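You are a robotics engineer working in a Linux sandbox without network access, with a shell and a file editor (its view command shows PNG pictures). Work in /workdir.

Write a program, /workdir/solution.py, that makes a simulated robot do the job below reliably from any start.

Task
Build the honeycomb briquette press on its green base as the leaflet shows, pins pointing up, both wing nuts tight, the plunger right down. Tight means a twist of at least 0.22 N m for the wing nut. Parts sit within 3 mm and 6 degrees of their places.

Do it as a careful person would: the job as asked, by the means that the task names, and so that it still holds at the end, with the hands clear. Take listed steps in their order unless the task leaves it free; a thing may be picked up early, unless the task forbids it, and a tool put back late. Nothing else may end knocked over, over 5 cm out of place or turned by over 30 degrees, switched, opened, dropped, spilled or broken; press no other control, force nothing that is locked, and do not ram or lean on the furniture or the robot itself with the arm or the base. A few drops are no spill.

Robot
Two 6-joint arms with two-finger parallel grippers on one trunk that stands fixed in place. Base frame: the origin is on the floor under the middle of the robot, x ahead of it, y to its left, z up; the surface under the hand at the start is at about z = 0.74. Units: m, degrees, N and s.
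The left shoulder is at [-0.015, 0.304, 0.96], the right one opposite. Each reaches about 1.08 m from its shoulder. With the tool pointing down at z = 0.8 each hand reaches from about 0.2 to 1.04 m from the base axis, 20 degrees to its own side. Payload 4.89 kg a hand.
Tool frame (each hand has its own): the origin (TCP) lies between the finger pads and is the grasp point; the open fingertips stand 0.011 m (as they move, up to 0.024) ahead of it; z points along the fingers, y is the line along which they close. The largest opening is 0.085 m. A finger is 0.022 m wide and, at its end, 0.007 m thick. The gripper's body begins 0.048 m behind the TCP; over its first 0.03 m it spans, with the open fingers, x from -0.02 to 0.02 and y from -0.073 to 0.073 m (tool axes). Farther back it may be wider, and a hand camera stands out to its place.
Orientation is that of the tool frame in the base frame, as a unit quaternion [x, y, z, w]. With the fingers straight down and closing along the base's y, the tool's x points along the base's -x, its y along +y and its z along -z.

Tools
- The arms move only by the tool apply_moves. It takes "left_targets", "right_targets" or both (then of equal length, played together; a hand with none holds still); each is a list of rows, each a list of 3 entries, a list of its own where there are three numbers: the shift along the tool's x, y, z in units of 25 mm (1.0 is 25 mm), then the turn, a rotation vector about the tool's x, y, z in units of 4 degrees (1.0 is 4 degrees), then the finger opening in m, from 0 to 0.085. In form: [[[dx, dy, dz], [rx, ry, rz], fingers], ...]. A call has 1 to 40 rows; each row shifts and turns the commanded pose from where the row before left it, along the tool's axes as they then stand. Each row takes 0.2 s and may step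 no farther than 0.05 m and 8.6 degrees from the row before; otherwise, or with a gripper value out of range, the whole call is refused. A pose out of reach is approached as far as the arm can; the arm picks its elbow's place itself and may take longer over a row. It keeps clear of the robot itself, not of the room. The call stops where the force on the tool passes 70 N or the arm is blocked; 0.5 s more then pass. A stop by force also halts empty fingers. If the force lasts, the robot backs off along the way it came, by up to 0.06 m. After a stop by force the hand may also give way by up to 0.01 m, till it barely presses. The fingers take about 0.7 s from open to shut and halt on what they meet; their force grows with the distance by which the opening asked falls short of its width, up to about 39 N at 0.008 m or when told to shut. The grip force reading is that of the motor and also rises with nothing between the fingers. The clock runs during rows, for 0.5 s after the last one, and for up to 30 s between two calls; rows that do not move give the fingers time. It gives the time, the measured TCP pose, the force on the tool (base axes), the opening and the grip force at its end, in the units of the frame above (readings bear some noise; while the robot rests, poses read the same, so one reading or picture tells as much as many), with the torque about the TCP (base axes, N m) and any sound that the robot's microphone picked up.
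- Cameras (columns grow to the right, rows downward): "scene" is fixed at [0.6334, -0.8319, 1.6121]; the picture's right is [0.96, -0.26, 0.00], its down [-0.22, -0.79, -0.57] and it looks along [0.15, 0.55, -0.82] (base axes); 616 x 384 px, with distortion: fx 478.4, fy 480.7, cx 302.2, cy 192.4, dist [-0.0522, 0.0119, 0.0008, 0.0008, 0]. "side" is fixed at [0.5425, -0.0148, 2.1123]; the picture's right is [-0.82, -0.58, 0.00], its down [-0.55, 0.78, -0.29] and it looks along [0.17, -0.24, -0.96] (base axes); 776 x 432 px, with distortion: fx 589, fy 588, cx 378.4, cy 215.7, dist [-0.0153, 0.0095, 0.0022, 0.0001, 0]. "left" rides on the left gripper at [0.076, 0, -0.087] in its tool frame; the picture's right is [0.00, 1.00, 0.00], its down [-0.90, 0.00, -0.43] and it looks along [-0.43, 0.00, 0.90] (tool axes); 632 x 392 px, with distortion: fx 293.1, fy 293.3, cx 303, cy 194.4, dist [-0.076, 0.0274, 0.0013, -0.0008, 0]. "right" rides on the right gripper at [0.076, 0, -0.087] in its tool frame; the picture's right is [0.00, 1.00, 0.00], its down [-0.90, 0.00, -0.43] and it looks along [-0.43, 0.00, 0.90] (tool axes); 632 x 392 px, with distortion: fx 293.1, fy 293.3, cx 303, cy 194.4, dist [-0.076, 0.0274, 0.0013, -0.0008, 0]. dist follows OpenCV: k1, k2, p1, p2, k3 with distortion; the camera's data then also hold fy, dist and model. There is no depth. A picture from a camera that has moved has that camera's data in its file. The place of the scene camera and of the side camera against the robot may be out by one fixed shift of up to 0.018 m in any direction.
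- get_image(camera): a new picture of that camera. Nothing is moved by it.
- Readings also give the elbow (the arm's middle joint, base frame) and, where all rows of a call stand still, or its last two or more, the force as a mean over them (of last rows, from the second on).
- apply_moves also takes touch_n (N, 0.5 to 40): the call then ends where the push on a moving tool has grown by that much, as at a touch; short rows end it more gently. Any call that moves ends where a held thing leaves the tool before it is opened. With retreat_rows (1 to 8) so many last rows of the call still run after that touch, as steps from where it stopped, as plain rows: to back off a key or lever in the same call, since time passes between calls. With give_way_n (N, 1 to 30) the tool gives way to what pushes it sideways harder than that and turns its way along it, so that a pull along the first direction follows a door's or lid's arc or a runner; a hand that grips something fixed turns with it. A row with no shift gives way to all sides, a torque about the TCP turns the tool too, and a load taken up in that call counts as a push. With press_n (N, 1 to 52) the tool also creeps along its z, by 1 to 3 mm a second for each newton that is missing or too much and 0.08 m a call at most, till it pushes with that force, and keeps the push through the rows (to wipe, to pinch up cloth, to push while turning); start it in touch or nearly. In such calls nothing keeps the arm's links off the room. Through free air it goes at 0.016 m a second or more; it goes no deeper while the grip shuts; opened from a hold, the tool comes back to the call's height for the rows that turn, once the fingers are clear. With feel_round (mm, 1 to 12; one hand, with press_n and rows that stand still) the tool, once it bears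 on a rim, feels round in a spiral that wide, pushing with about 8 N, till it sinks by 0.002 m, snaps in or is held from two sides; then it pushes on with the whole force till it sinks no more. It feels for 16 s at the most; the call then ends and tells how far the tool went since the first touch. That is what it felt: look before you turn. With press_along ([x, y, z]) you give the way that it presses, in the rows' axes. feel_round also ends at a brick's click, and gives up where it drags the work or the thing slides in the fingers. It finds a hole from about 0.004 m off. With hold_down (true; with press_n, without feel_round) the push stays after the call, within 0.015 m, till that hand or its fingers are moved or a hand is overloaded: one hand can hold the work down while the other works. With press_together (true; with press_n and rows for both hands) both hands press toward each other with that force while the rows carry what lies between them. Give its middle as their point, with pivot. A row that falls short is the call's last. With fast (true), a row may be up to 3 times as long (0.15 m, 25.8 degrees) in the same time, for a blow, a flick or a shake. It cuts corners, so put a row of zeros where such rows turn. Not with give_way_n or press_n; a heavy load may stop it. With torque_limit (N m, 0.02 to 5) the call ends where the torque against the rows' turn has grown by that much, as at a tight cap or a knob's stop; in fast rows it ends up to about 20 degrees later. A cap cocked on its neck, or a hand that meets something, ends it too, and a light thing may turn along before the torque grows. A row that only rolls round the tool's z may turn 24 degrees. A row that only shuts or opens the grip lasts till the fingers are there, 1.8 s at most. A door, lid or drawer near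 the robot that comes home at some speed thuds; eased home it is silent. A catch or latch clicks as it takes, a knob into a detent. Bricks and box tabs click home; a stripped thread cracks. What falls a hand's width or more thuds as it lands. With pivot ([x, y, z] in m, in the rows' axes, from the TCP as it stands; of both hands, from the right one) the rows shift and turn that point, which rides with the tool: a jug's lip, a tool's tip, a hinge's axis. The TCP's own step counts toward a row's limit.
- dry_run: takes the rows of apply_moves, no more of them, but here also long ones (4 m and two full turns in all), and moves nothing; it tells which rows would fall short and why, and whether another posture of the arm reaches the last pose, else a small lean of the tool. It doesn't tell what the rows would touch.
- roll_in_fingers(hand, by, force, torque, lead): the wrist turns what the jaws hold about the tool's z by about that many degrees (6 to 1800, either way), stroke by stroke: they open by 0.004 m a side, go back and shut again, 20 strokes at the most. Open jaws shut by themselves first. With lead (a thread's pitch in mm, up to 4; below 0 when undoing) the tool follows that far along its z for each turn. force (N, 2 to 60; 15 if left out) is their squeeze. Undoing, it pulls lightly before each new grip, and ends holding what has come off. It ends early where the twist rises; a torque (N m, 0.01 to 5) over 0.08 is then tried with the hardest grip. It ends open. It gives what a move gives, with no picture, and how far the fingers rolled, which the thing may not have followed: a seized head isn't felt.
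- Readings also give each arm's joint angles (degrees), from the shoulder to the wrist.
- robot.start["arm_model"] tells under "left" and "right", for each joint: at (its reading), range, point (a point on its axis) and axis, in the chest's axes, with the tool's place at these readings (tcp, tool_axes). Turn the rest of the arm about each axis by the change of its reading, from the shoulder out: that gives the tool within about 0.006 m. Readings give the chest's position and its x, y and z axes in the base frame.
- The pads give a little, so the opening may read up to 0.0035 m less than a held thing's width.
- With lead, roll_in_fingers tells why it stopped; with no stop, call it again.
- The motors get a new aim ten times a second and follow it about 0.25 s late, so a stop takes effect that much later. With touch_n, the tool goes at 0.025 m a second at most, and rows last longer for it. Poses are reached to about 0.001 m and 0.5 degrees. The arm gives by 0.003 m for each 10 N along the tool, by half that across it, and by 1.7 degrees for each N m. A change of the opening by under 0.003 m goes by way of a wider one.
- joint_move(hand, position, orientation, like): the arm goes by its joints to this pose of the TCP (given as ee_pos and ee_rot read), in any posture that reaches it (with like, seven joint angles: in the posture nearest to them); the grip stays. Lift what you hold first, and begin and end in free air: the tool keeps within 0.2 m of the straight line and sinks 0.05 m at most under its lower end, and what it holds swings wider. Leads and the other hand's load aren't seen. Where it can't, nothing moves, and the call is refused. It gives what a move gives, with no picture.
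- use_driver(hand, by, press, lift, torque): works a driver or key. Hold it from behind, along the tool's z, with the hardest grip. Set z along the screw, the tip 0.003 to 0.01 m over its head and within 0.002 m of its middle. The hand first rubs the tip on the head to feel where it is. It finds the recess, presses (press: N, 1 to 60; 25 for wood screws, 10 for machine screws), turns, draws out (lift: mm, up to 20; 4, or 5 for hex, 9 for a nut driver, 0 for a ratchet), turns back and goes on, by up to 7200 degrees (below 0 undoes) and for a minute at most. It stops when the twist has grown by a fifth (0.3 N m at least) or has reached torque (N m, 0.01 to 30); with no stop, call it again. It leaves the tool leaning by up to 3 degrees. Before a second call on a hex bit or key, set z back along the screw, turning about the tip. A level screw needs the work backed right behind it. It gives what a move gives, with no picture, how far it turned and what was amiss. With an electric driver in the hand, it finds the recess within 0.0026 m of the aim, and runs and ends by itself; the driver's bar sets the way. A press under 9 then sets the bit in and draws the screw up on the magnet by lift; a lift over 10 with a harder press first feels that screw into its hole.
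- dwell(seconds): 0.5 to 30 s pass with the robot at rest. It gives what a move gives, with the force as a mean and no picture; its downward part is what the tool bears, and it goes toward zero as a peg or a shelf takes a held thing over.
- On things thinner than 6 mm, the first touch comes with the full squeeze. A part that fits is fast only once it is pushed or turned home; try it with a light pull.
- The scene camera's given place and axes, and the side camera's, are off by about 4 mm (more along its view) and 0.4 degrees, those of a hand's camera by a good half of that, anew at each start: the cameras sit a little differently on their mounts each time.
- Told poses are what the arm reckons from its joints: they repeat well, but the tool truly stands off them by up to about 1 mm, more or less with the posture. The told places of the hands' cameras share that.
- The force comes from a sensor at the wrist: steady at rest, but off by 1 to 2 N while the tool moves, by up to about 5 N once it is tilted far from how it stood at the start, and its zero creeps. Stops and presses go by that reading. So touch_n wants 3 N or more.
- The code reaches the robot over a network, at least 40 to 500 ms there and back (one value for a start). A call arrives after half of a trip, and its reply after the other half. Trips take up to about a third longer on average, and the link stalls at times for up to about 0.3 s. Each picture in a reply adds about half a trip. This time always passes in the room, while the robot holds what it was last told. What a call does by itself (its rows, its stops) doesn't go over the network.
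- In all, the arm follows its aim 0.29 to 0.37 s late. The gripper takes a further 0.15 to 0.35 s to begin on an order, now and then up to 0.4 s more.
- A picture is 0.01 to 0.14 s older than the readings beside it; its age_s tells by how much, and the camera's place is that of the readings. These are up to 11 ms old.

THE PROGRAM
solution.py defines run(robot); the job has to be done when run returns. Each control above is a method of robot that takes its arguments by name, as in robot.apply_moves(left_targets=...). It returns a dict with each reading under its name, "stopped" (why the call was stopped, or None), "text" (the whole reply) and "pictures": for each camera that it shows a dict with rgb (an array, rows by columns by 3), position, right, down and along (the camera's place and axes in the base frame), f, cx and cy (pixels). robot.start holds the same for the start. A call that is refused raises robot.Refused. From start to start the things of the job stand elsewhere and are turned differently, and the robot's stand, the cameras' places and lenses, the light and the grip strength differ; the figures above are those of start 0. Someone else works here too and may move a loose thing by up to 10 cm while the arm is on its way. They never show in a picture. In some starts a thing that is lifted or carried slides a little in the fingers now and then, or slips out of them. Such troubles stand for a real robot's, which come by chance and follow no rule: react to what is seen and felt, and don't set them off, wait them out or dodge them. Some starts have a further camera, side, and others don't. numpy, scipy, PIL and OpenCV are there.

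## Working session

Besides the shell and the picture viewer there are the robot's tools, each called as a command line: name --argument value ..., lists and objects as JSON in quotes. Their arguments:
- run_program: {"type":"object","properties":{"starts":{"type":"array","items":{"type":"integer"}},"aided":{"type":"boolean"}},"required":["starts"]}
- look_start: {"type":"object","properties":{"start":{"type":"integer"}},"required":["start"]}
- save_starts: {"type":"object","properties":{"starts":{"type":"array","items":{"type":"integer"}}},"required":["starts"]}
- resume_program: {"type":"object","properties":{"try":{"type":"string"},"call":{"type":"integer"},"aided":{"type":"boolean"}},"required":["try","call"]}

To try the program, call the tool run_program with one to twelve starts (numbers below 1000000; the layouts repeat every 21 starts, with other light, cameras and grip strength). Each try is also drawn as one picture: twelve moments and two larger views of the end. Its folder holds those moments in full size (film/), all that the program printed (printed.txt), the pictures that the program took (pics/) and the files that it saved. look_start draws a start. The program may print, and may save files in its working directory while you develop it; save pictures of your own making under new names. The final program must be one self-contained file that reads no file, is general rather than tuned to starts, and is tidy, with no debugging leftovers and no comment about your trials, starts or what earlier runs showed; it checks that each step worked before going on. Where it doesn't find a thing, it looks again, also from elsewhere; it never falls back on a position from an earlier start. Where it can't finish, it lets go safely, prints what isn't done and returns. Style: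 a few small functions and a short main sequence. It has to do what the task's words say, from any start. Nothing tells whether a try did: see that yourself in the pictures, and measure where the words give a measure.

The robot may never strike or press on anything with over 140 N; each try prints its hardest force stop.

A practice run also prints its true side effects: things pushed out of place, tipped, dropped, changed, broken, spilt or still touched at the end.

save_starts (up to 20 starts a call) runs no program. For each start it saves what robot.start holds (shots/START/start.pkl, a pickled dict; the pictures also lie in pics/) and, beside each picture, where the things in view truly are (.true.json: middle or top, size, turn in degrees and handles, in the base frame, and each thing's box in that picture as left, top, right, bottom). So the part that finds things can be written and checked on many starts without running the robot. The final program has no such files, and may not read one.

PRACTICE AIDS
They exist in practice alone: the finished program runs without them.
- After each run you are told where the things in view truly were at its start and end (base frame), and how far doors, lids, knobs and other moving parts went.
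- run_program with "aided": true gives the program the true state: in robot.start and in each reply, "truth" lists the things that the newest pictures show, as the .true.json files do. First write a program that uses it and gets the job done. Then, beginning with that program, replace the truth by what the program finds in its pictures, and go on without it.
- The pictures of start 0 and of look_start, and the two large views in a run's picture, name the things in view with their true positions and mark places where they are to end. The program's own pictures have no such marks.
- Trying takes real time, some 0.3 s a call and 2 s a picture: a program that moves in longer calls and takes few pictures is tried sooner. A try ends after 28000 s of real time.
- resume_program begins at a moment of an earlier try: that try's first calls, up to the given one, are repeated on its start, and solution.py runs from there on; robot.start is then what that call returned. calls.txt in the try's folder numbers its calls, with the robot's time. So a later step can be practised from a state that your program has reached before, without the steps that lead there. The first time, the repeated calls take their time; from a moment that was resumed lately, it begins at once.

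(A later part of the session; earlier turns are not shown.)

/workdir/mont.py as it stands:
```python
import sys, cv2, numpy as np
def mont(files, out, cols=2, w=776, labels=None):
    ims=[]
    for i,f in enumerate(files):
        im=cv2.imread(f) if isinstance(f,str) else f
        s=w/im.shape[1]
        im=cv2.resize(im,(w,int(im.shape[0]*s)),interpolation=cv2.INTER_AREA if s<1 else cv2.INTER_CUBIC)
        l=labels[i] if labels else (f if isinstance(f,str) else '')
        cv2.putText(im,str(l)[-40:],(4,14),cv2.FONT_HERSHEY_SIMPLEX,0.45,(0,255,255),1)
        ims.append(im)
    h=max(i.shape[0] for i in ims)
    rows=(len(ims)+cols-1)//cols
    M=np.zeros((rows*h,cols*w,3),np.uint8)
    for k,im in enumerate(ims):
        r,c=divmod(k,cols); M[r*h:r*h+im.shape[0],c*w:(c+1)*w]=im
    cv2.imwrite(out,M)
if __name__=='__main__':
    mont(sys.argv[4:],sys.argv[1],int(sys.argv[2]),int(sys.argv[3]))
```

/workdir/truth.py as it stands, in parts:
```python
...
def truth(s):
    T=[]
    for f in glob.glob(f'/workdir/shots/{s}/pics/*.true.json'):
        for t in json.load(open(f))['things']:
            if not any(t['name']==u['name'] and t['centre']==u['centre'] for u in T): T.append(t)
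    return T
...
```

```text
go [ 0.84  -0.4    0.775] -> [ 0.8404 -0.3999  0.786 ] ang err 0.27 t 37.0 F [0.3, -0.1, 0.8] w 0.0 q [-8.5, 51.1, 0.0, 69.5, 120.7, 89.8, -53.4] stopped in row 18 (right hand): the force on the tool changed by as much as was asked; the commanded pose now lies on the row's line, as far along as the tool got []
time: 37.0
left_ee_pos: [0.4726, 0.0404, 1.1042]
left_ee_rot: [-0.001, 1.0, 0.0, 0.0]
left_force: [-0.1, 0.5, 0.3]
left_ft_torque: [-0.08, -0.02, 0.01]
left_gripper_width: 0.0853
left_gripper_force: 0.2
left_joint angles: [28.8, 7.3, 0.0, 87.9, 95.2, 90.0, 28.8]
left_elbow: [0.1041, 0.388, 1.382]
right_ee_pos: [0.8404, -0.3999, 0.786]
right_ee_rot: [-0.382, 0.924, 0.001, 0.002]
right_force: [0.3, -0.1, 0.8]
right_ft_torque: [0.02, 0.03, 0.02]
right_gripper_width: 0.0
right_gripper_force: 23.8
right_joint angles: [-8.5, 51.1, 0.0, 69.5, 120.7, 89.8, -53.4]
right_elbow: [0.3879, -0.4619, 1.2268]
right joints allow a turn about the tool's z of: [220.0, -120.0]
chest position: [-0.0001, 0.0, 0.96]
chest axes: [[1.0, 0.0, 0.0], [0.0, 1.0, 0.0], [0.0, 0.0, 1.0]]
stopped in row 18 (right hand): the force on the tool changed by as much as was asked; the commanded pose now lies on the row's line, as far along as the tool got
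[0.8404, -0.3999, 0.786] [0.2, -0.3, 0.0]
go [ 0.8404 -0.3999  0.886 ] -> [ 0.8405 -0.4002  0.8855] ang err 0.49 t 39.6 F [-0.1, -0.2, 0.0] w 0.0 q [-8.3, 45.0, 0.0, 64.9, 110.0, 90.3, -53.3] None []

start 10: the program ran to its end; ended at 36 s after 21 calls; force stops 0; side effects: none; picture: runs/005_start10/film.png
truly, at the start (base frame, m): lifting plate middle [0.872, -0.188, 0.757], turned -40.0 degrees; core pin middle [0.723, -0.169, 0.789], turned -134.0 degrees; core pin middle [0.7, -0.192, 0.789], turned -134.0 degrees; core pin middle [0.678, -0.215, 0.789], turned -134.0 degrees; core pin middle [0.656, -0.238, 0.789], turned -134.0 degrees; core pin middle [0.634, -0.261, 0.789], turned -134.0 degrees; core pin middle [0.612, -0.284, 0.789], turned -134.0 degrees; core pin middle [0.59, -0.307, 0.789], turned -134.0 degrees; red press barrel middle [0.609, -0.462, 0.775], turned -46.0 degrees; yellow filling collar middle [1.043, -0.326, 0.757], turned -100.0 degrees; black plunger middle [0.759, -0.586, 0.811], turned -113.0 degrees; wing nut middle [0.902, -0.427, 0.752], turned -127.0 degrees; wing nut middle [0.88, -0.487, 0.752], turned -152.0 degrees; yellow guard plate middle [0.545, -0.608, 0.781], turned -135.0 degrees; white geared roller middle [0.472, -0.57, 0.769], turned 135.0 degrees; yellow guard plate middle [0.58, -0.643, 0.781], turned -135.0 degrees
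truly, at the end (base frame, m): lifting plate middle [0.872, -0.188, 0.757], turned -40.0 degrees; core pin middle [0.723, -0.169, 0.789], turned -134.0 degrees; core pin middle [0.7, -0.192, 0.789], turned -134.0 degrees; core pin middle [0.678, -0.215, 0.789], turned -134.0 degrees; core pin middle [0.656, -0.238, 0.789], turned -134.0 degrees; core pin middle [0.634, -0.261, 0.789], turned -134.0 degrees; core pin middle [0.612, -0.284, 0.789], turned -134.0 degrees; core pin middle [0.59, -0.307, 0.789], turned -134.0 degrees; red press barrel middle [0.609, -0.462, 0.775], turned -46.0 degrees; yellow filling collar middle [1.043, -0.326, 0.757], turned -100.0 degrees; black plunger middle [0.759, -0.586, 0.811], turned -113.0 degrees; wing nut middle [0.902, -0.427, 0.752], turned -127.0 degrees; wing nut middle [0.88, -0.487, 0.752], turned -152.0 degrees; plate rest middle [0.872, -0.188, 0.747], turned -130.0 degrees; pin block middle [0.656, -0.238, 0.752], turned -134.0 degrees; press leaflet middle [1.046, -0.607, 0.873], turned -135.0 degrees
 0.9203] ang err 0.33 t 12.0 F [-0.1, -0.1, -0.2] w 0.0851 q [-7.4, 37.0, 0.0, 73.5, 110.7, 89.9, 37.9] None []
go [ 0.795 -0.38   0.92 ] -> [ 0.7949 -0.3801  0.9203] ang err 0.12 t 16.0 F [0.0, -0.2, 0.4] w 0.0851 q [-7.4, 37.1, 0.0, 73.4, 110.5, 90.0, -52.4] None []
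go [ 0.795 -0.38   0.92 ] -> [ 0.7948 -0.38    0.9203] ang err 0.24 t 19.7 F [0.2, 0.2, 0.0] w 0.0851 q [-7.4, 37.1, 0.0, 73.2, 110.2, 90.0, -142.2] None []
go [ 0.7667 -0.3517  1.01  ] -> [ 0.7666 -0.3515  1.0107] ang err 0.35 t 21.6 F [0.1, 0.4, -0.2] w 0.0851 q [-5.3, 29.9, 0.0, 71.3, 101.3, 90.0, -140.7] None []
go [ 0.8233 -0.3517  1.01  ] -> [ 0.8237 -0.3515  1.0085] ang err 0.14 t 25.6 F [-0.1, -0.3, 0.0] w 0.0851 q [-4.9, 38.7, 0.0, 57.3, 95.8, 90.1, -49.9] None []
go [ 0.795 -0.42   0.83 ] -> [ 0.7944 -0.4202  0.831 ] ang err 0.12 t 28.3 F [0.3, 0.5, -0.2] w 0.0 q [-10.5, 42.3, 0.0, 78.7, 121.1, 90.0, -55.6] None []
go [ 0.825 -0.41   0.8  ] -> [ 0.825  -0.4101  0.7988] ang err 0.12 t 29.5 F [-0.6, 0.3, -0.2] w 0.0 q [-9.3, 48.3, 0.0, 72.6, 120.9, 90.1, -54.4] None []
go [ 0.825 -0.41   0.775] -> [ 0.8252 -0.41    0.7861] ang err 0.12 t 33.5 F [-0.1, 0.7, 1.2] w 0.0 q [-9.3, 49.2, 0.0, 73.1, 122.4, 90.0, -54.4] stopped in row 17 (right hand): the force on the tool changed by as much as was asked; the commanded pose now lies on the row's line, as far along as the tool got []
time: 33.5
left_ee_pos: [0.5591, 0.0313, 1.0922]
left_ee_rot: [0.0, 1.0, 0.001, -0.001]
left_force: [0.8, 0.4, 0.2]
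left_ft_torque: [-0.05, 0.11, 0.0]
left_gripper_width: 0.0851
left_gripper_force: 0.1
left_joint angles: [25.7, 17.5, 0.0, 76.9, 94.3, 90.1, 25.7]
left_elbow: [0.1721, 0.358, 1.3651]
right_ee_pos: [0.8252, -0.41, 0.7861]
right_ee_rot: [-0.383, 0.924, -0.001, 0.0]
right_force: [-0.1, 0.7, 1.2]
right_ft_torque: [-0.09, -0.01, 0.02]
right_gripper_width: 0.0
right_gripper_force: 27.3
right_joint angles: [-9.3, 49.2, 0.0, 73.1, 122.4, 90.0, -54.4]
right_elbow: [0.3791, -0.4652, 1.237]
right joints allow a turn about the tool's z of: [230.0, -120.0]
chest position: [0.0003, -0.0001, 0.96]
chest axes: [[1.0, 0.0, 0.0], [0.0, 1.0, 0.0], [0.0, 0.0, 1.0]]
stopped in row 17 (right hand): the force on the tool changed by as much as was asked; the commanded pose now lies on the row's line, as far along as the tool got
[0.8253, -0.41, 0.7862] [-0.4, 0.5, 0.5]
go [ 0.8252 -0.41    0.8861] -> [ 0.8256 -0.4103  0.8854] ang err 0.00 t 36.0 F [0.1, 0.2, -0.4] w 0.0 q [-9.3, 42.8, 0.0, 68.8, 111.7, 90.0, -54.4] None []

start 11: the program ran to its end; ended at 38 s after 21 calls; force stops 0; side effects: none; picture: runs/005_start11/film.png
truly, at the start (base frame, m): lifting plate middle [0.83, -0.193, 0.757], turned -40.0 degrees; core pin middle [0.724, -0.239, 0.789], turned -142.0 degrees; core pin middle [0.699, -0.259, 0.789], turned -142.0 degrees; core pin middle [0.674, -0.279, 0.789], turned -142.0 degrees; core pin middle [0.649, -0.299, 0.789], turned -142.0 degrees; core pin middle [0.623, -0.318, 0.789], turned -142.0 degrees; core pin middle [0.598, -0.338, 0.789], turned -142.0 degrees; core pin middle [0.573, -0.358, 0.789], turned -142.0 degrees; red press barrel middle [0.558, -0.496, 0.775], turned -36.0 degrees; yellow filling collar middle [0.967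, -0.367, 0.757], turned -49.0 degrees; black plunger middle [0.754, -0.596, 0.811], turned -51.0 degrees; wing nut middle [0.867, -0.419, 0.752], turned 11.0 degrees; wing nut middle [0.913, -0.48, 0.752], turned -14.0 degrees; red geared roller middle [0.374, -0.559, 0.769], turned -45.0 degrees; white geared roller middle [0.436, -0.606, 0.769], turned 135.0 degrees; yellow guard plate middle [0.509, -0.643, 0.781], turned -135.0 degrees
truly, at the end (base frame, m): lifting plate middle [0.83, -0.193, 0.757], turned -40.0 degrees; core pin middle [0.724, -0.239, 0.789], turned -142.0 degrees; core pin middle [0.699, -0.259, 0.789], turned -142.0 degrees; core pin middle [0.674, -0.279, 0.789], turned -142.0 degrees; core pin middle [0.649, -0.299, 0.789], turned -142.0 degrees; core pin middle [0.623, -0.318, 0.789], turned -142.0 degrees; core pin middle [0.598, -0.338, 0.789], turned -142.0 degrees; core pin middle [0.573, -0.358, 0.789], turned -142.0 degrees; red press barrel middle [0.558, -0.496, 0.775], turned -36.0 degrees; yellow filling collar middle [0.967, -0.367, 0.757], turned -49.0 degrees; black plunger middle [0.754, -0.596, 0.811], turned -51.0 degrees; wing nut middle [0.867, -0.419, 0.752], turned 11.0 degrees; wing nut middle [0.913, -0.48, 0.752], turned -14.0 degrees; pin block middle [0.649, -0.299, 0.752], turned -142.0 degrees; press leaflet middle [1.01, -0.642, 0.873], turned -135.0 degrees; plate rest middle [0.83, -0.193, 0.747], turned -130.0 degrees
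err 0.12 t 13.2 F [0.3, -0.6, -0.8] w 0.0851 q [-10.6, 33.0, 0.0, 80.2, 113.3, 90.0, 34.4] None []
go [ 0.765 -0.415  0.92 ] -> [ 0.7654 -0.4157  0.92  ] ang err 0.12 t 17.2 F [0.2, -0.6, -0.5] w 0.0851 q [-10.6, 33.1, 0.0, 80.0, 113.1, 89.9, -55.7] None []
go [ 0.765 -0.415  0.92 ] -> [ 0.765  -0.4147  0.9203] ang err 0.16 t 21.1 F [0.0, -0.6, -1.1] w 0.0851 q [-10.5, 33.1, 0.0, 79.9, 112.9, 90.1, -145.4] None []
go [ 0.7367 -0.3867  1.01  ] -> [ 0.7358 -0.3866  1.0099] ang err 0.42 t 23.1 F [0.0, -0.6, -0.8] w 0.0851 q [-8.6, 25.3, 0.0, 78.4, 104.0, 90.0, -144.0] None []
go [ 0.7933 -0.3867  1.01  ] -> [ 0.7941 -0.3874  1.0096] ang err 0.56 t 27.2 F [-0.4, -0.7, -0.7] w 0.0851 q [-7.9, 33.8, 0.0, 65.2, 98.8, 90.2, -52.5] None []
go [ 0.765 -0.455  0.83 ] -> [ 0.7658 -0.4542  0.8298] ang err 0.55 t 30.0 F [0.2, -0.7, -0.6] w 0.0 q [-13.7, 39.1, 0.0, 84.7, 123.8, 89.9, -59.2] None []
go [ 0.795 -0.445  0.8  ] -> [ 0.7947 -0.4449  0.7999] ang err 0.46 t 31.2 F [0.1, 0.2, -0.7] w 0.0 q [-12.5, 44.5, 0.0, 80.0, 124.9, 89.8, -57.5] None []
go [ 0.795 -0.445  0.775] -> [ 0.7952 -0.4452  0.7865] ang err 0.12 t 35.6 F [0.2, 0.0, -0.1] w 0.0 q [-12.5, 45.8, 0.0, 79.8, 125.5, 89.9, -57.5] stopped in row 18 (right hand): the force on the tool changed by as much as was asked; the commanded pose now lies on the row's line, as far along as the tool got []
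time: 35.6
left_ee_pos: [0.4719, -0.0399, 1.102]
left_ee_rot: [0.0, 1.0, 0.0, -0.001]
left_force: [0.3, -0.5, 0.2]
left_ft_torque: [0.08, 0.04, 0.0]
left_gripper_width: 0.0851
left_gripper_force: 0.0
left_joint angles: [35.6, 15.3, 0.0, 78.5, 93.7, 89.9, 35.6]
left_elbow: [0.147, 0.3489, 1.3699]
right_ee_pos: [0.7952, -0.4452, 0.7865]
right_ee_rot: [-0.383, 0.924, 0.001, 0.0]
right_force: [0.2, 0.0, -0.1]
right_ft_torque: [0.02, 0.05, 0.02]
right_gripper_width: 0.0
right_gripper_force: 32.7
right_joint angles: [-12.5, 45.8, 0.0, 79.8, 125.5, 89.9, -57.5]
right_elbow: [0.3589, -0.4791, 1.2562]
right joints allow a turn about the tool's z of: [230.0, -110.0]
chest position: [-0.0, -0.0001, 0.9599]
chest axes: [[1.0, 0.0, 0.0], [0.0, 1.0, 0.0], [0.0, 0.0, 1.0]]
stopped in row 18 (right hand): the force on the tool changed by as much as was asked; the commanded pose now lies on the row's line, as far along as the tool got
[0.7952, -0.4452, 0.7865] [0.3, -0.1, -0.8]
go [ 0.7952 -0.4452  0.8865] -> [ 0.7949 -0.4451  0.8861] ang err 0.00 t 38.1 F [0.1, -0.7, -0.7] w 0.0 q [-12.5, 38.8, 0.0, 75.8, 114.6, 89.9, -57.5] None []
```

```bash
cd /workdir; ls runs; cat runs/005_start0/printed.txt | cut -c1-300 | tail -28; for d in runs/0{06,07,08,09,10,11,12,13,14,15,16}*; do head -1 $d/printed.txt; grep -A1 'chest axes' $d/printed.txt | tail -1; done
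```

```text
002_start0
003_start0
004_start0
005_start0
005_start1
005_start10
005_start11
005_start2
005_start3
005_start4
005_start5
005_start6
005_start7
005_start8
005_start9
go [ 0.7717 -0.3567  1.01  ] -> [ 0.7715 -0.3554  1.0098] ang err 0.33 t 23.1 F [0.1, 0.1, 0.0] w 0.0851 q [-5.6, 30.8, 0.0, 69.9, 100.4, 90.1, -140.5] None []
go [ 0.8283 -0.3567  1.01  ] -> [ 0.8282 -0.3576  1.0096] ang err 0.31 t 27.0 F [-0.6, 0.0, -0.4] w 0.0851 q [-5.3, 39.2, 0.0, 56.4, 95.8, 90.2, -50.5] None []
go [ 0.8   -0.425  0.83 ] -> [ 0.8006 -0.4241  0.8306] ang err 0.37 t 29.9 F [-0.4, 0.3, 0.4] w 0.0 q [-10.8, 43.1, 0.0, 77.3, 120.3, 89.9, -55.5] None []
go [ 0.83  -0.415  0.8  ] -> [ 0.8295 -0.4155  0.799 ] ang err 0.31 t 31.1 F [-0.7, 0.0, 0.2] w 0.0 q [-9.7, 48.9, 0.0, 71.5, 120.1, 89.9, -54.9] None []
go [ 0.83  -0.415  0.775] -> [ 0.8297 -0.4153  0.7863] ang err 0.31 t 35.0 F [-0.1, 0.1, 0.4] w 0.0 q [-9.7, 49.8, 0.0, 71.8, 121.5, 89.9, -54.9] stopped in row 16 (right hand): the force on the tool changed by as much as was asked; the commanded pose now lies on the row's line, as far along as the 
time: 35.0
left_ee_pos: [0.4742, -0.0059, 1.1034]
left_ee_rot: [-0.001, 1.0, 0.0, 0.0]
left_force: [-0.3, -0.7, 0.0]
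left_ft_torque: [0.09, -0.05, 0.01]
left_gripper_width: 0.0851
left_gripper_force: 0.0
left_joint angles: [32.7, 11.9, 0.0, 82.5, 94.5, 90.0, 32.8]
left_elbow: [0.13, 0.367, 1.3759]
right_ee_pos: [0.8297, -0.4153, 0.7863]
right_ee_rot: [-0.384, 0.923, 0.002, -0.001]
right_force: [-0.1, 0.1, 0.4]
right_ft_torque: [0.0, -0.01, 0.01]
right_gripper_width: 0.0
right_gripper_force: 29.8
right_joint angles: [-9.7, 49.8, 0.0, 71.8, 121.5, 89.9, -54.9]
right_elbow: [0.3809, -0.468, 1.2342]
right joints allow a turn about the tool's z of: [230.0, -120.0]
chest position: [0.0, 0.0001, 0.9601]
chest axes: [[1.0, 0.0, 0.0], [0.0, 1.0, 0.0], [0.0, 0.0, 1.0]]
stopped in row 16 (right hand): the force on the tool changed by as much as was asked; the commanded pose now lies on the row's line, as far along as the tool got
[0.8298, -0.4153, 0.7863] [0.1, -0.2, 0.0]
go [ 0.8297 -0.4153  0.8863] -> [ 0.8292 -0.4143  0.8856] ang err 0.63 t 37.6 F [-0.2, 0.1, -0.5] w 0.0 q [-9.6, 43.3, 0.0, 68.0, 111.4, 89.9, -54.4] None []head: cannot open 'runs/006*/printed.txt' for reading: No such file or directory
grep: runs/006*/printed.txt: No such file or directory
head: cannot open 'runs/007*/printed.txt' for reading: No such file or directory
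grep: runs/007*/printed.txt: No such file or directory
head: cannot open 'runs/008*/printed.txt' for reading: No such file or directory
grep: runs/008*/printed.txt: No such file or directory
head: cannot open 'runs/009*/printed.txt' for reading: No such file or directory
grep: runs/009*/printed.txt: No such file or directory
head: cannot open 'runs/010*/printed.txt' for reading: No such file or directory
grep: runs/010*/printed.txt: No such file or directory
head: cannot open 'runs/011*/printed.txt' for reading: No such file or directory
grep: runs/011*/printed.txt: No such file or directory
head: cannot open 'runs/012*/printed.txt' for reading: No such file or directory
grep: runs/012*/printed.txt: No such file or directory
head: cannot open 'runs/013*/printed.txt' for reading: No such file or directory
grep: runs/013*/printed.txt: No such file or directory
head: cannot open 'runs/014*/printed.txt' for reading: No such file or directory
grep: runs/014*/printed.txt: No such file or directory
head: cannot open 'runs/015*/printed.txt' for reading: No such file or directory
grep: runs/015*/printed.txt: No such file or directory
head: cannot open 'runs/016*/printed.txt' for reading: No such file or directory
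grep: runs/016*/printed.txt: No such file or directory
```

```bash
cd /workdir && ls && cat solution.py && cat vis0.py
```

```text
base0.npy
cal0.npy
lib0.py
m1.py
m2.py
m3.py
m4.py
mont.py
pics
runs
shots
solution.py
start0
truth.py
v
vis0.py
import numpy as np, cv2, pickle, time
from scipy.spatial.transform import Rotation as Rot
def down(yaw, tilt=0.0, tdir=None):
    """tool pointing down; camera looks toward azimuth yaw; tilt leans the fingers toward azimuth tdir"""
    R=Rot.from_euler('z',yaw,degrees=True)*Rot.from_quat([0,1,0,0])
    if tilt:
        a=np.radians(yaw if tdir is None else tdir)
        R=Rot.from_rotvec(np.radians(tilt)*np.array([np.sin(a),-np.cos(a),0]))*R
    return R
class Arm:
    def __init__(s,robot,hand='right'):
        s.r=robot; s.h=hand; s.last=robot.start; s.sync(); s.g=min(0.085,s.last[hand+'_gripper_width']); s.n=0
    def sync(s):
        s.p=np.array(s.last[s.h+'_ee_pos']); s.R=Rot.from_quat(s.last[s.h+'_ee_rot'])
    def rows(s,p,R,g,step=0.04,ang=7.5,n=None):
        p=np.array(p,float); rv=(s.R.inv()*R).as_rotvec()
        n=n or int(max(1,np.ceil(np.linalg.norm(p-s.p)/step),np.ceil(np.degrees(np.linalg.norm(rv))/ang)))
        out=[]; Rk=s.R
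        for k in range(n):
            out.append([list(Rk.inv().apply((p-s.p)/n)/0.025),list(np.degrees(rv)/n/4),g])
            Rk=Rk*Rot.from_rotvec(rv/n)
        return out
    def go(s,p,R=None,g=None,step=0.04,n=None,still=0,**kw):
        R=s.R if R is None else R; g=s.g if g is None else g
        rows=s.rows(p,R,g,step,n=n)+[[[0,0,0],[0,0,0],g]]*still
        s.last=s.r.apply_moves(**{s.h+'_targets':rows},**kw); s.g=g
        s.sync()
        print('go',np.round(p,4),'->',s.p,'ang err %.2f'%np.degrees((R.inv()*s.R).magnitude()),'t',s.last['time'],'F',s.last[s.h+'_force'],'w',s.last[s.h+'_gripper_width'],'q',s.last[s.h+'_joint angles'],s.last['stopped'],list(s.last.get('pictures',{})))
        return s.last
    def snap(s,name,cam=None):
        r=s.r.get_image(camera=cam or s.h); pic=r['pictures'][cam or s.h]
        pickle.dump(dict(pic=pic,p=s.p,q=s.R.as_quat(),truth=r.get('truth')),open(name+'.pkl','wb'))
        cv2.imwrite(name+'.png',pic['rgb'][:,:,::-1]); return r
    def look(s,target,dist,yaw,pitch,**kw):
        """camera at dist from target, looking toward azimuth yaw, pitch degrees off straight down"""
        R=down(yaw,pitch-25.4); al=R.apply([-0.429,0,0.903])
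        c=np.array(target)-dist*al
        return s.go(c-R.apply([0.076,0,-0.087]),R,**kw)
def green_spot(start):
    X,Y=np.meshgrid(np.arange(0.2,1.2,0.005),np.arange(-1.0,0.6,0.005)); P=np.stack([X,Y,0*X+0.762],-1); S=0
    for p in start['pictures'].values():
        l=np.log(cv2.GaussianBlur(p['rgb'],(0,0),1).astype(np.float32)+6); g=np.clip((l[...,1]-l[...,0]-0.2)/0.2,0,1)*(l[...,1]>l[...,2])
        q=(P-p['position'])@np.array([p['right'],p['down'],p['along']]).T; z=np.maximum(q[...,2],1e-3)
        S=S+cv2.remap(g.astype(np.float32),(q[...,0]/z*p['f']+p['cx']).astype(np.float32),(q[...,1]/z*p['f']+p['cy']).astype(np.float32),cv2.INTER_LINEAR)
    S=cv2.GaussianBlur(S,(0,0),10); k=np.unravel_index(S.argmax(),S.shape); return P[k]
def run(robot):
    a=Arm(robot); c=green_spot(robot.start); print(c)
    def at(y,off,z):
        a.go([c[0]+off*np.cos(np.radians(y)),c[1]+off*np.sin(np.radians(y)),z],down(y),still=2)
    for i,y in enumerate((-45,-135)): at(y,0.04,1.01); a.snap('h%d'%y)
    for y in (-135,-45,45,135): at(y,0.0,0.92); a.snap('l%d'%y)
    for i,y in enumerate((135,45)): at(y,0.04,1.01); a.snap('h%d'%y)
    a.go([c[0],c[1]-0.04,0.83],down(45),g=0.0,still=4)
    r=a.go([c[0]+0.03,c[1]-0.03,0.80],down(45),g=0.0)
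    r=a.go([c[0]+0.03,c[1]-0.03,0.775],down(45),g=0.0,step=0.001,touch_n=4); print(r['text'])
    r=robot.dwell(seconds=0.5); print(r['right_ee_pos'],r['right_force'])
    a.go(a.p+[0,0,0.1])
import numpy as np, cv2, pickle
from scipy.spatial.transform import Rotation as Rot
from scipy.optimize import least_squares
from scipy.ndimage import map_coordinates
np.set_printoptions(precision=4,suppress=True,linewidth=170)
class View:
    def __init__(s,f,cal=np.zeros(6)):
        d=pickle.load(open(f,'rb')); s.pic=p=d['pic']; s.rgb=p['rgb']; s.tp=d['p']; s.name=f
        s.R0=Rot.from_matrix(np.array([p['right'],p['down'],p['along']]).T).as_matrix(); s.c0=np.array(p['position'])
        s.K=np.array([[p['f'],0,p['cx']],[0,p['fy'],p['cy']],[0,0,1.]]); s.D=np.array(p['dist'],float)
        s.img=cv2.GaussianBlur(s.rgb.astype(np.float32),(0,0),0.6); s.set(cal)
    def set(s,cal):
        s.c=s.c0+s.R0@cal[:3]; s.R=s.R0@Rot.from_rotvec(cal[3:]).as_matrix()
    def proj(s,P):
        q=(np.asarray(P)-s.c)@s.R; x=q[...,0]/q[...,2]; y=q[...,1]/q[...,2]; r=x*x+y*y
        k1,k2,p1,p2,_=s.D; g=1+k1*r+k2*r*r
        return np.stack([s.K[0,0]*(x*g+2*p1*x*y+p2*(r+2*x*x))+s.K[0,2],s.K[1,1]*(y*g+p1*(r+2*y*y)+2*p2*x*y)+s.K[1,2]],-1)
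    def back(s,uv,z):
        n=cv2.undistortPoints(np.array(uv,float).reshape(-1,1,2),s.K,s.D).reshape(-1,2)
        d=np.c_[n,np.ones(len(n))]@s.R.T
        return s.c+d*((z-s.c[2])/d[:,2])[:,None]
def circle(c,r,n=24,a0=0,a1=360):
    a=np.radians(np.linspace(a0,a1,n,endpoint=False)); o=np.c_[np.cos(a),np.sin(a),0*a]
    return np.array(c)+r*o, np.c_[-o[:,1],o[:,0],0*a]
def seg(a,b,n=10):
    a=np.array(a,float);b=np.array(b,float); t=np.linspace(0,1,n)[:,None]
    return a+t*(b-a), np.tile((b-a)/np.linalg.norm(b-a),(n,1))
def cat(L): return np.vstack([l[0] for l in L]),np.vstack([l[1] for l in L])
def pose(m,x,y,z,yaw):
    R=Rot.from_euler('z',yaw,degrees=True).as_matrix(); return m[0]@R.T+[x,y,z],m[1]@R.T
def edges(v,m,rng):
    uv=v.proj(m[0]); t=v.proj(m[0]+1e-4*m[1])-uv; t/=np.linalg.norm(t,axis=1)[:,None]; n=np.c_[t[:,1],-t[:,0]]
    s=np.arange(-rng-1,rng+1.01,0.25); P=uv[:,None]+n[:,None]*s[None,:,None]
    prof=np.stack([map_coordinates(v.img[...,c],[P[...,1],P[...,0]],order=3,mode='nearest') for c in range(3)],-1)
    g=np.linalg.norm(prof[:,4:]-prof[:,:-4],axis=2); s=s[2:-2]
    k=np.clip((g*np.exp(-0.5*(s/rng/1.2)**2)).argmax(1),1,len(s)-2); i=np.arange(len(k))
    for _ in range(3): k=np.clip(k+np.argmax(np.c_[g[i,k-1],g[i,k],g[i,k+1]],1)-1,1,len(s)-2)
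    d=0.5*(g[i,k-1]-g[i,k+1])/np.minimum(g[i,k-1]-2*g[i,k]+g[i,k+1],-1e-6)
    h,w=v.rgb.shape[:2]
    ok=(g[i,k]>3)&(abs(d)<1)&(uv[:,0]>3)&(uv[:,0]<w-4)&(uv[:,1]>3)&(uv[:,1]<h-4)
    return uv+n*(s[k]+0.25*d)[:,None],n,ok
def fit(views,model,x0,cal=None,rngs=(5,3,2,1.5),scale=None):
    x=np.array(x0,float)
    def setc(x):
        if cal:
            for v in views: v.set(cal(x))
    mk=lambda x,v: model(x,v)
    for r in rngs:
        setc(x); E=[edges(v,mk(x,v),r) for v in views]
        def res(x):
            setc(x); return np.concatenate([((v.proj(mk(x,v)[0])-e)*n).sum(1)[ok] for v,(e,n,ok) in zip(views,E)])
        o=least_squares(res,x,loss='cauchy',f_scale=max(0.3,r/5),x_scale='jac'); x=o.x
    setc(x); print('median res',np.median(abs(o.fun)),'inl',np.mean(abs(o.fun)<0.6),len(o.fun))
    return x
def draw(v,P,z=3,box=None):
    im=cv2.resize(v.rgb[:,:,::-1],None,fx=z,fy=z,interpolation=cv2.INTER_CUBIC)
    im=(255*(im/255.)**0.7).astype(np.uint8)
    uv=(v.proj(P)+0.5)*z-0.5
    for u in uv:
        if abs(u).max()<1e4: cv2.circle(im,(int(round(u[0])),int(round(u[1]))),1,(255,0,255),-1)
    lo=np.maximum(uv.min(0)-15*z,0).astype(int); hi=(uv.max(0)+15*z).astype(int)
    return im[lo[1]:hi[1],lo[0]:hi[0]]
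def tile(ims,out,cols=3,w=620):
    M=np.zeros(((len(ims)+cols-1)//cols*w,cols*w,3),np.uint8)
    for k,im in enumerate(ims):
        s=w/max(im.shape[:2]); im=cv2.resize(im,None,fx=s,fy=s,interpolation=cv2.INTER_AREA)[:w,:w]
        r,c=divmod(k,cols); M[r*w:r*w+im.shape[0],c*w:c*w+im.shape[1]]=im
    cv2.imwrite(out,M)
def hexh(R,r,n=16): return [circle([0,0,0],r,n)]+[circle([R*np.cos(a),R*np.sin(a),0],r,n) for a in np.radians(np.arange(0,360,60))]
```

View /workdir/start0/pics/000_scene.png

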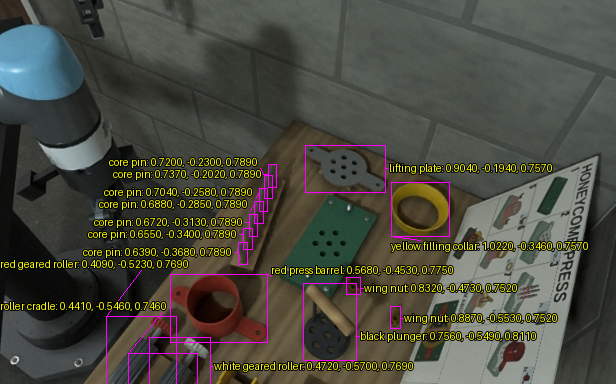

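```bash
cd /workdir && python3 mont.py v/a.png 2 632 runs/005_start0/{h-45,h-135,h135,h45,l-135,l-45,l45,l135}.png && python3 -c "
from truth import truth
import json
print(json.dumps(truth(0))[:3000])"; cat truth.py
```

```text
[{"name": "lifting plate", "centre": [0.904, -0.194, 0.757], "size": [0.206, 0.103, 0.006], "yaw": -49.0, "tilt": 0, "foot_top_z": [0.754, 0.76], "box": [276, 194, 320, 278]}, {"name": "core pin", "centre": [0.737, -0.202, 0.789], "size": [0.012, 0.012, 0.086], "yaw": -121.0, "tilt": 0, "foot_top_z": [0.746, 0.832], "box": [353, 264, 359, 275]}, {"name": "core pin", "centre": [0.72, -0.23, 0.789], "size": [0.012, 0.012, 0.086], "yaw": -121.0, "tilt": 0, "foot_top_z": [0.746, 0.832], "box": [366, 258, 372, 270]}, {"name": "core pin", "centre": [0.704, -0.258, 0.789], "size": [0.012, 0.012, 0.086], "yaw": -121.0, "tilt": 0, "foot_top_z": [0.746, 0.832], "box": [379, 252, 384, 264]}, {"name": "core pin", "centre": [0.688, -0.285, 0.789], "size": [0.012, 0.012, 0.086], "yaw": -121.0, "tilt": 0, "foot_top_z": [0.746, 0.832], "box": [392, 247, 398, 258]}, {"name": "core pin", "centre": [0.672, -0.313, 0.789], "size": [0.012, 0.012, 0.086], "yaw": -121.0, "tilt": 0, "foot_top_z": [0.746, 0.832], "box": [403, 242, 410, 253]}, {"name": "core pin", "centre": [0.655, -0.34, 0.789], "size": [0.012, 0.012, 0.086], "yaw": -121.0, "tilt": 0, "foot_top_z": [0.746, 0.832], "box": [416, 236, 424, 247]}, {"name": "core pin", "centre": [0.639, -0.368, 0.789], "size": [0.012, 0.012, 0.086], "yaw": -121.0, "tilt": 0, "foot_top_z": [0.746, 0.832], "box": [429, 231, 436, 242]}, {"name": "red press barrel", "centre": [0.568, -0.453, 0.775], "size": [0.206, 0.096, 0.07], "yaw": -41.0, "tilt": 0, "foot_top_z": [0.74, 0.81], "box": [454, 191, 500, 272]}, {"name": "yellow filling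 collar", "centre": [1.022, -0.346, 0.757], "size": [0.124, 0.124, 0.034], "yaw": -137.0, "tilt": 0, "foot_top_z": [0.74, 0.774], "box": [272, 135, 322, 182]}, {"name": "black plunger", "centre": [0.756, -0.549, 0.811], "size": [0.088, 0.1, 0.143], "yaw": -155.0, "tilt": 0, "foot_top_z": [0.74, 0.883], "box": [414, 116, 450, 176]}, {"name": "wing nut", "centre": [0.887, -0.553, 0.752], "size": [0.036, 0.018, 0.024], "yaw": -119.0, "tilt": 0, "foot_top_z": [0.74, 0.764], "box": [383, 122, 397, 133]}, {"name": "wing nut", "centre": [0.832, -0.473, 0.752], "size": [0.036, 0.018, 0.024], "yaw": -66.0, "tilt": 0, "foot_top_z": [0.74, 0.764], "box": [386, 156, 393, 171]}, {"name": "red geared roller", "centre": [0.409, -0.523, 0.769], "size": [0.042, 0.042, 0.181], "yaw": -45.0, "tilt": 90, "foot_top_z": [0.745, 0.792], "box": [509, 237, 565, 254]}, {"name": "white geared roller", "centre": [0.472, -0.57, 0.769], "size": [0.042, 0.042, 0.158], "yaw": 135.0, "tilt": 90, "foot_top_z": [0.745, 0.792], "box": [502, 204, 526, 227]}, {"name": "roller cradle", "centre": [0.441, -0.546, 0.746], "size": [0.08, 0.124, 0.012], "yaw": -135.0, "tilt": 0, "foot_top_z": [0.74, 0.752], "box": [530, 249, 563, 257]}]
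import json,glob
def truth(s):
    T=[]
    for f in glob.glob(f'/workdir/shots/{s}/pics/*.true.json'):
        for t in json.load(open(f))['things']:
            if not any(t['name']==u['name'] and t['centre']==u['centre'] for u in T): T.append(t)
    return T
if __name__=='__main__':
    names=set()
    for s in range(20):
        T=truth(s); names|={t['name'] for t in T}
    print(names)
    for n in ['lifting plate','red press barrel','yellow filling collar','black plunger','wing nut']:
        print(n)
        for s in range(20):
            print('  ',s,[(t['centre'],t['yaw'],t['tilt']) for t in truth(s) if t['name']==n])
    for s in range(20):
        P=sorted([(t['centre'],t['yaw']) for t in truth(s) if t['name']=='core pin'])
        print(s,len(P),P[0],P[-1])
```

View /workdir/v/a.png

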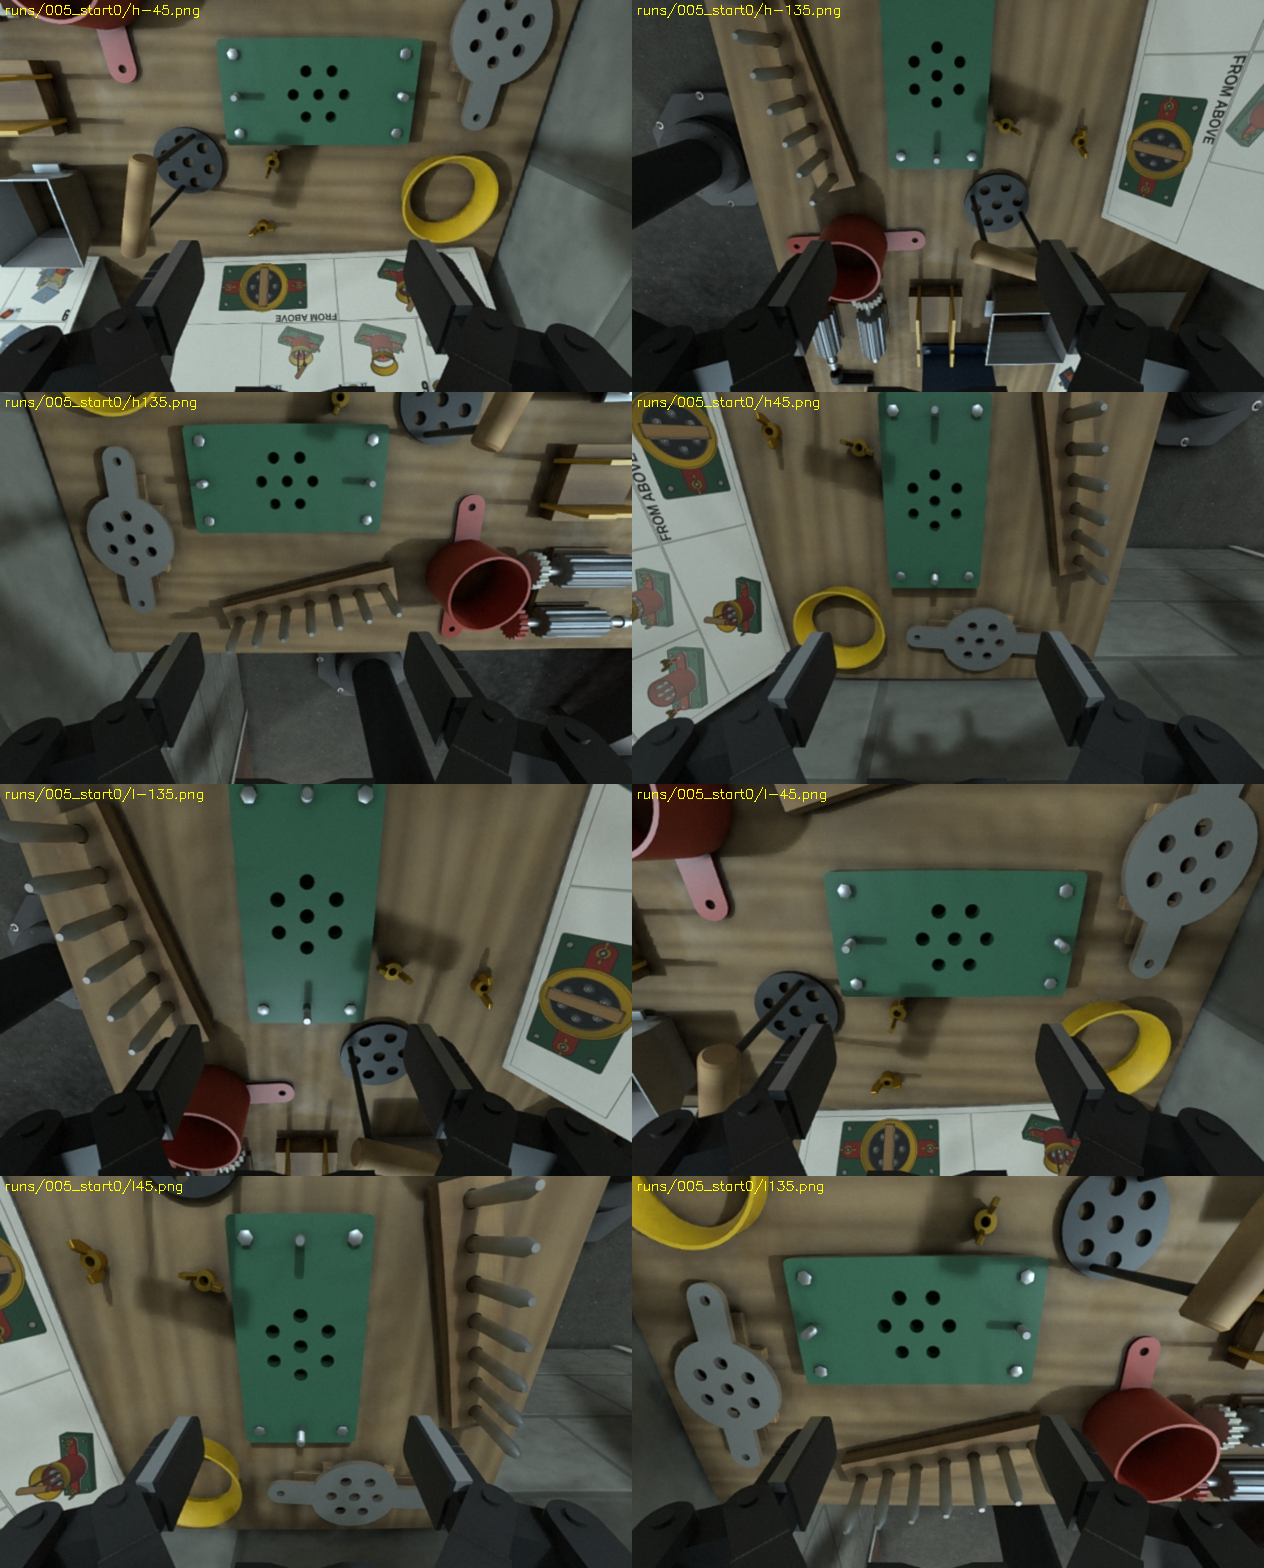

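```bash
cd /workdir && python3 mont.py v/a.png 3 632 runs/005_start{1,2,3,4,5,6,7,8,9,10,11,0}/h135.png; python3 mont.py v/b.png 3 632 runs/005_start{1,2,3,4,5,6,7,8,9,10,11,0}/h-45.png
```

```text
(no output)
```

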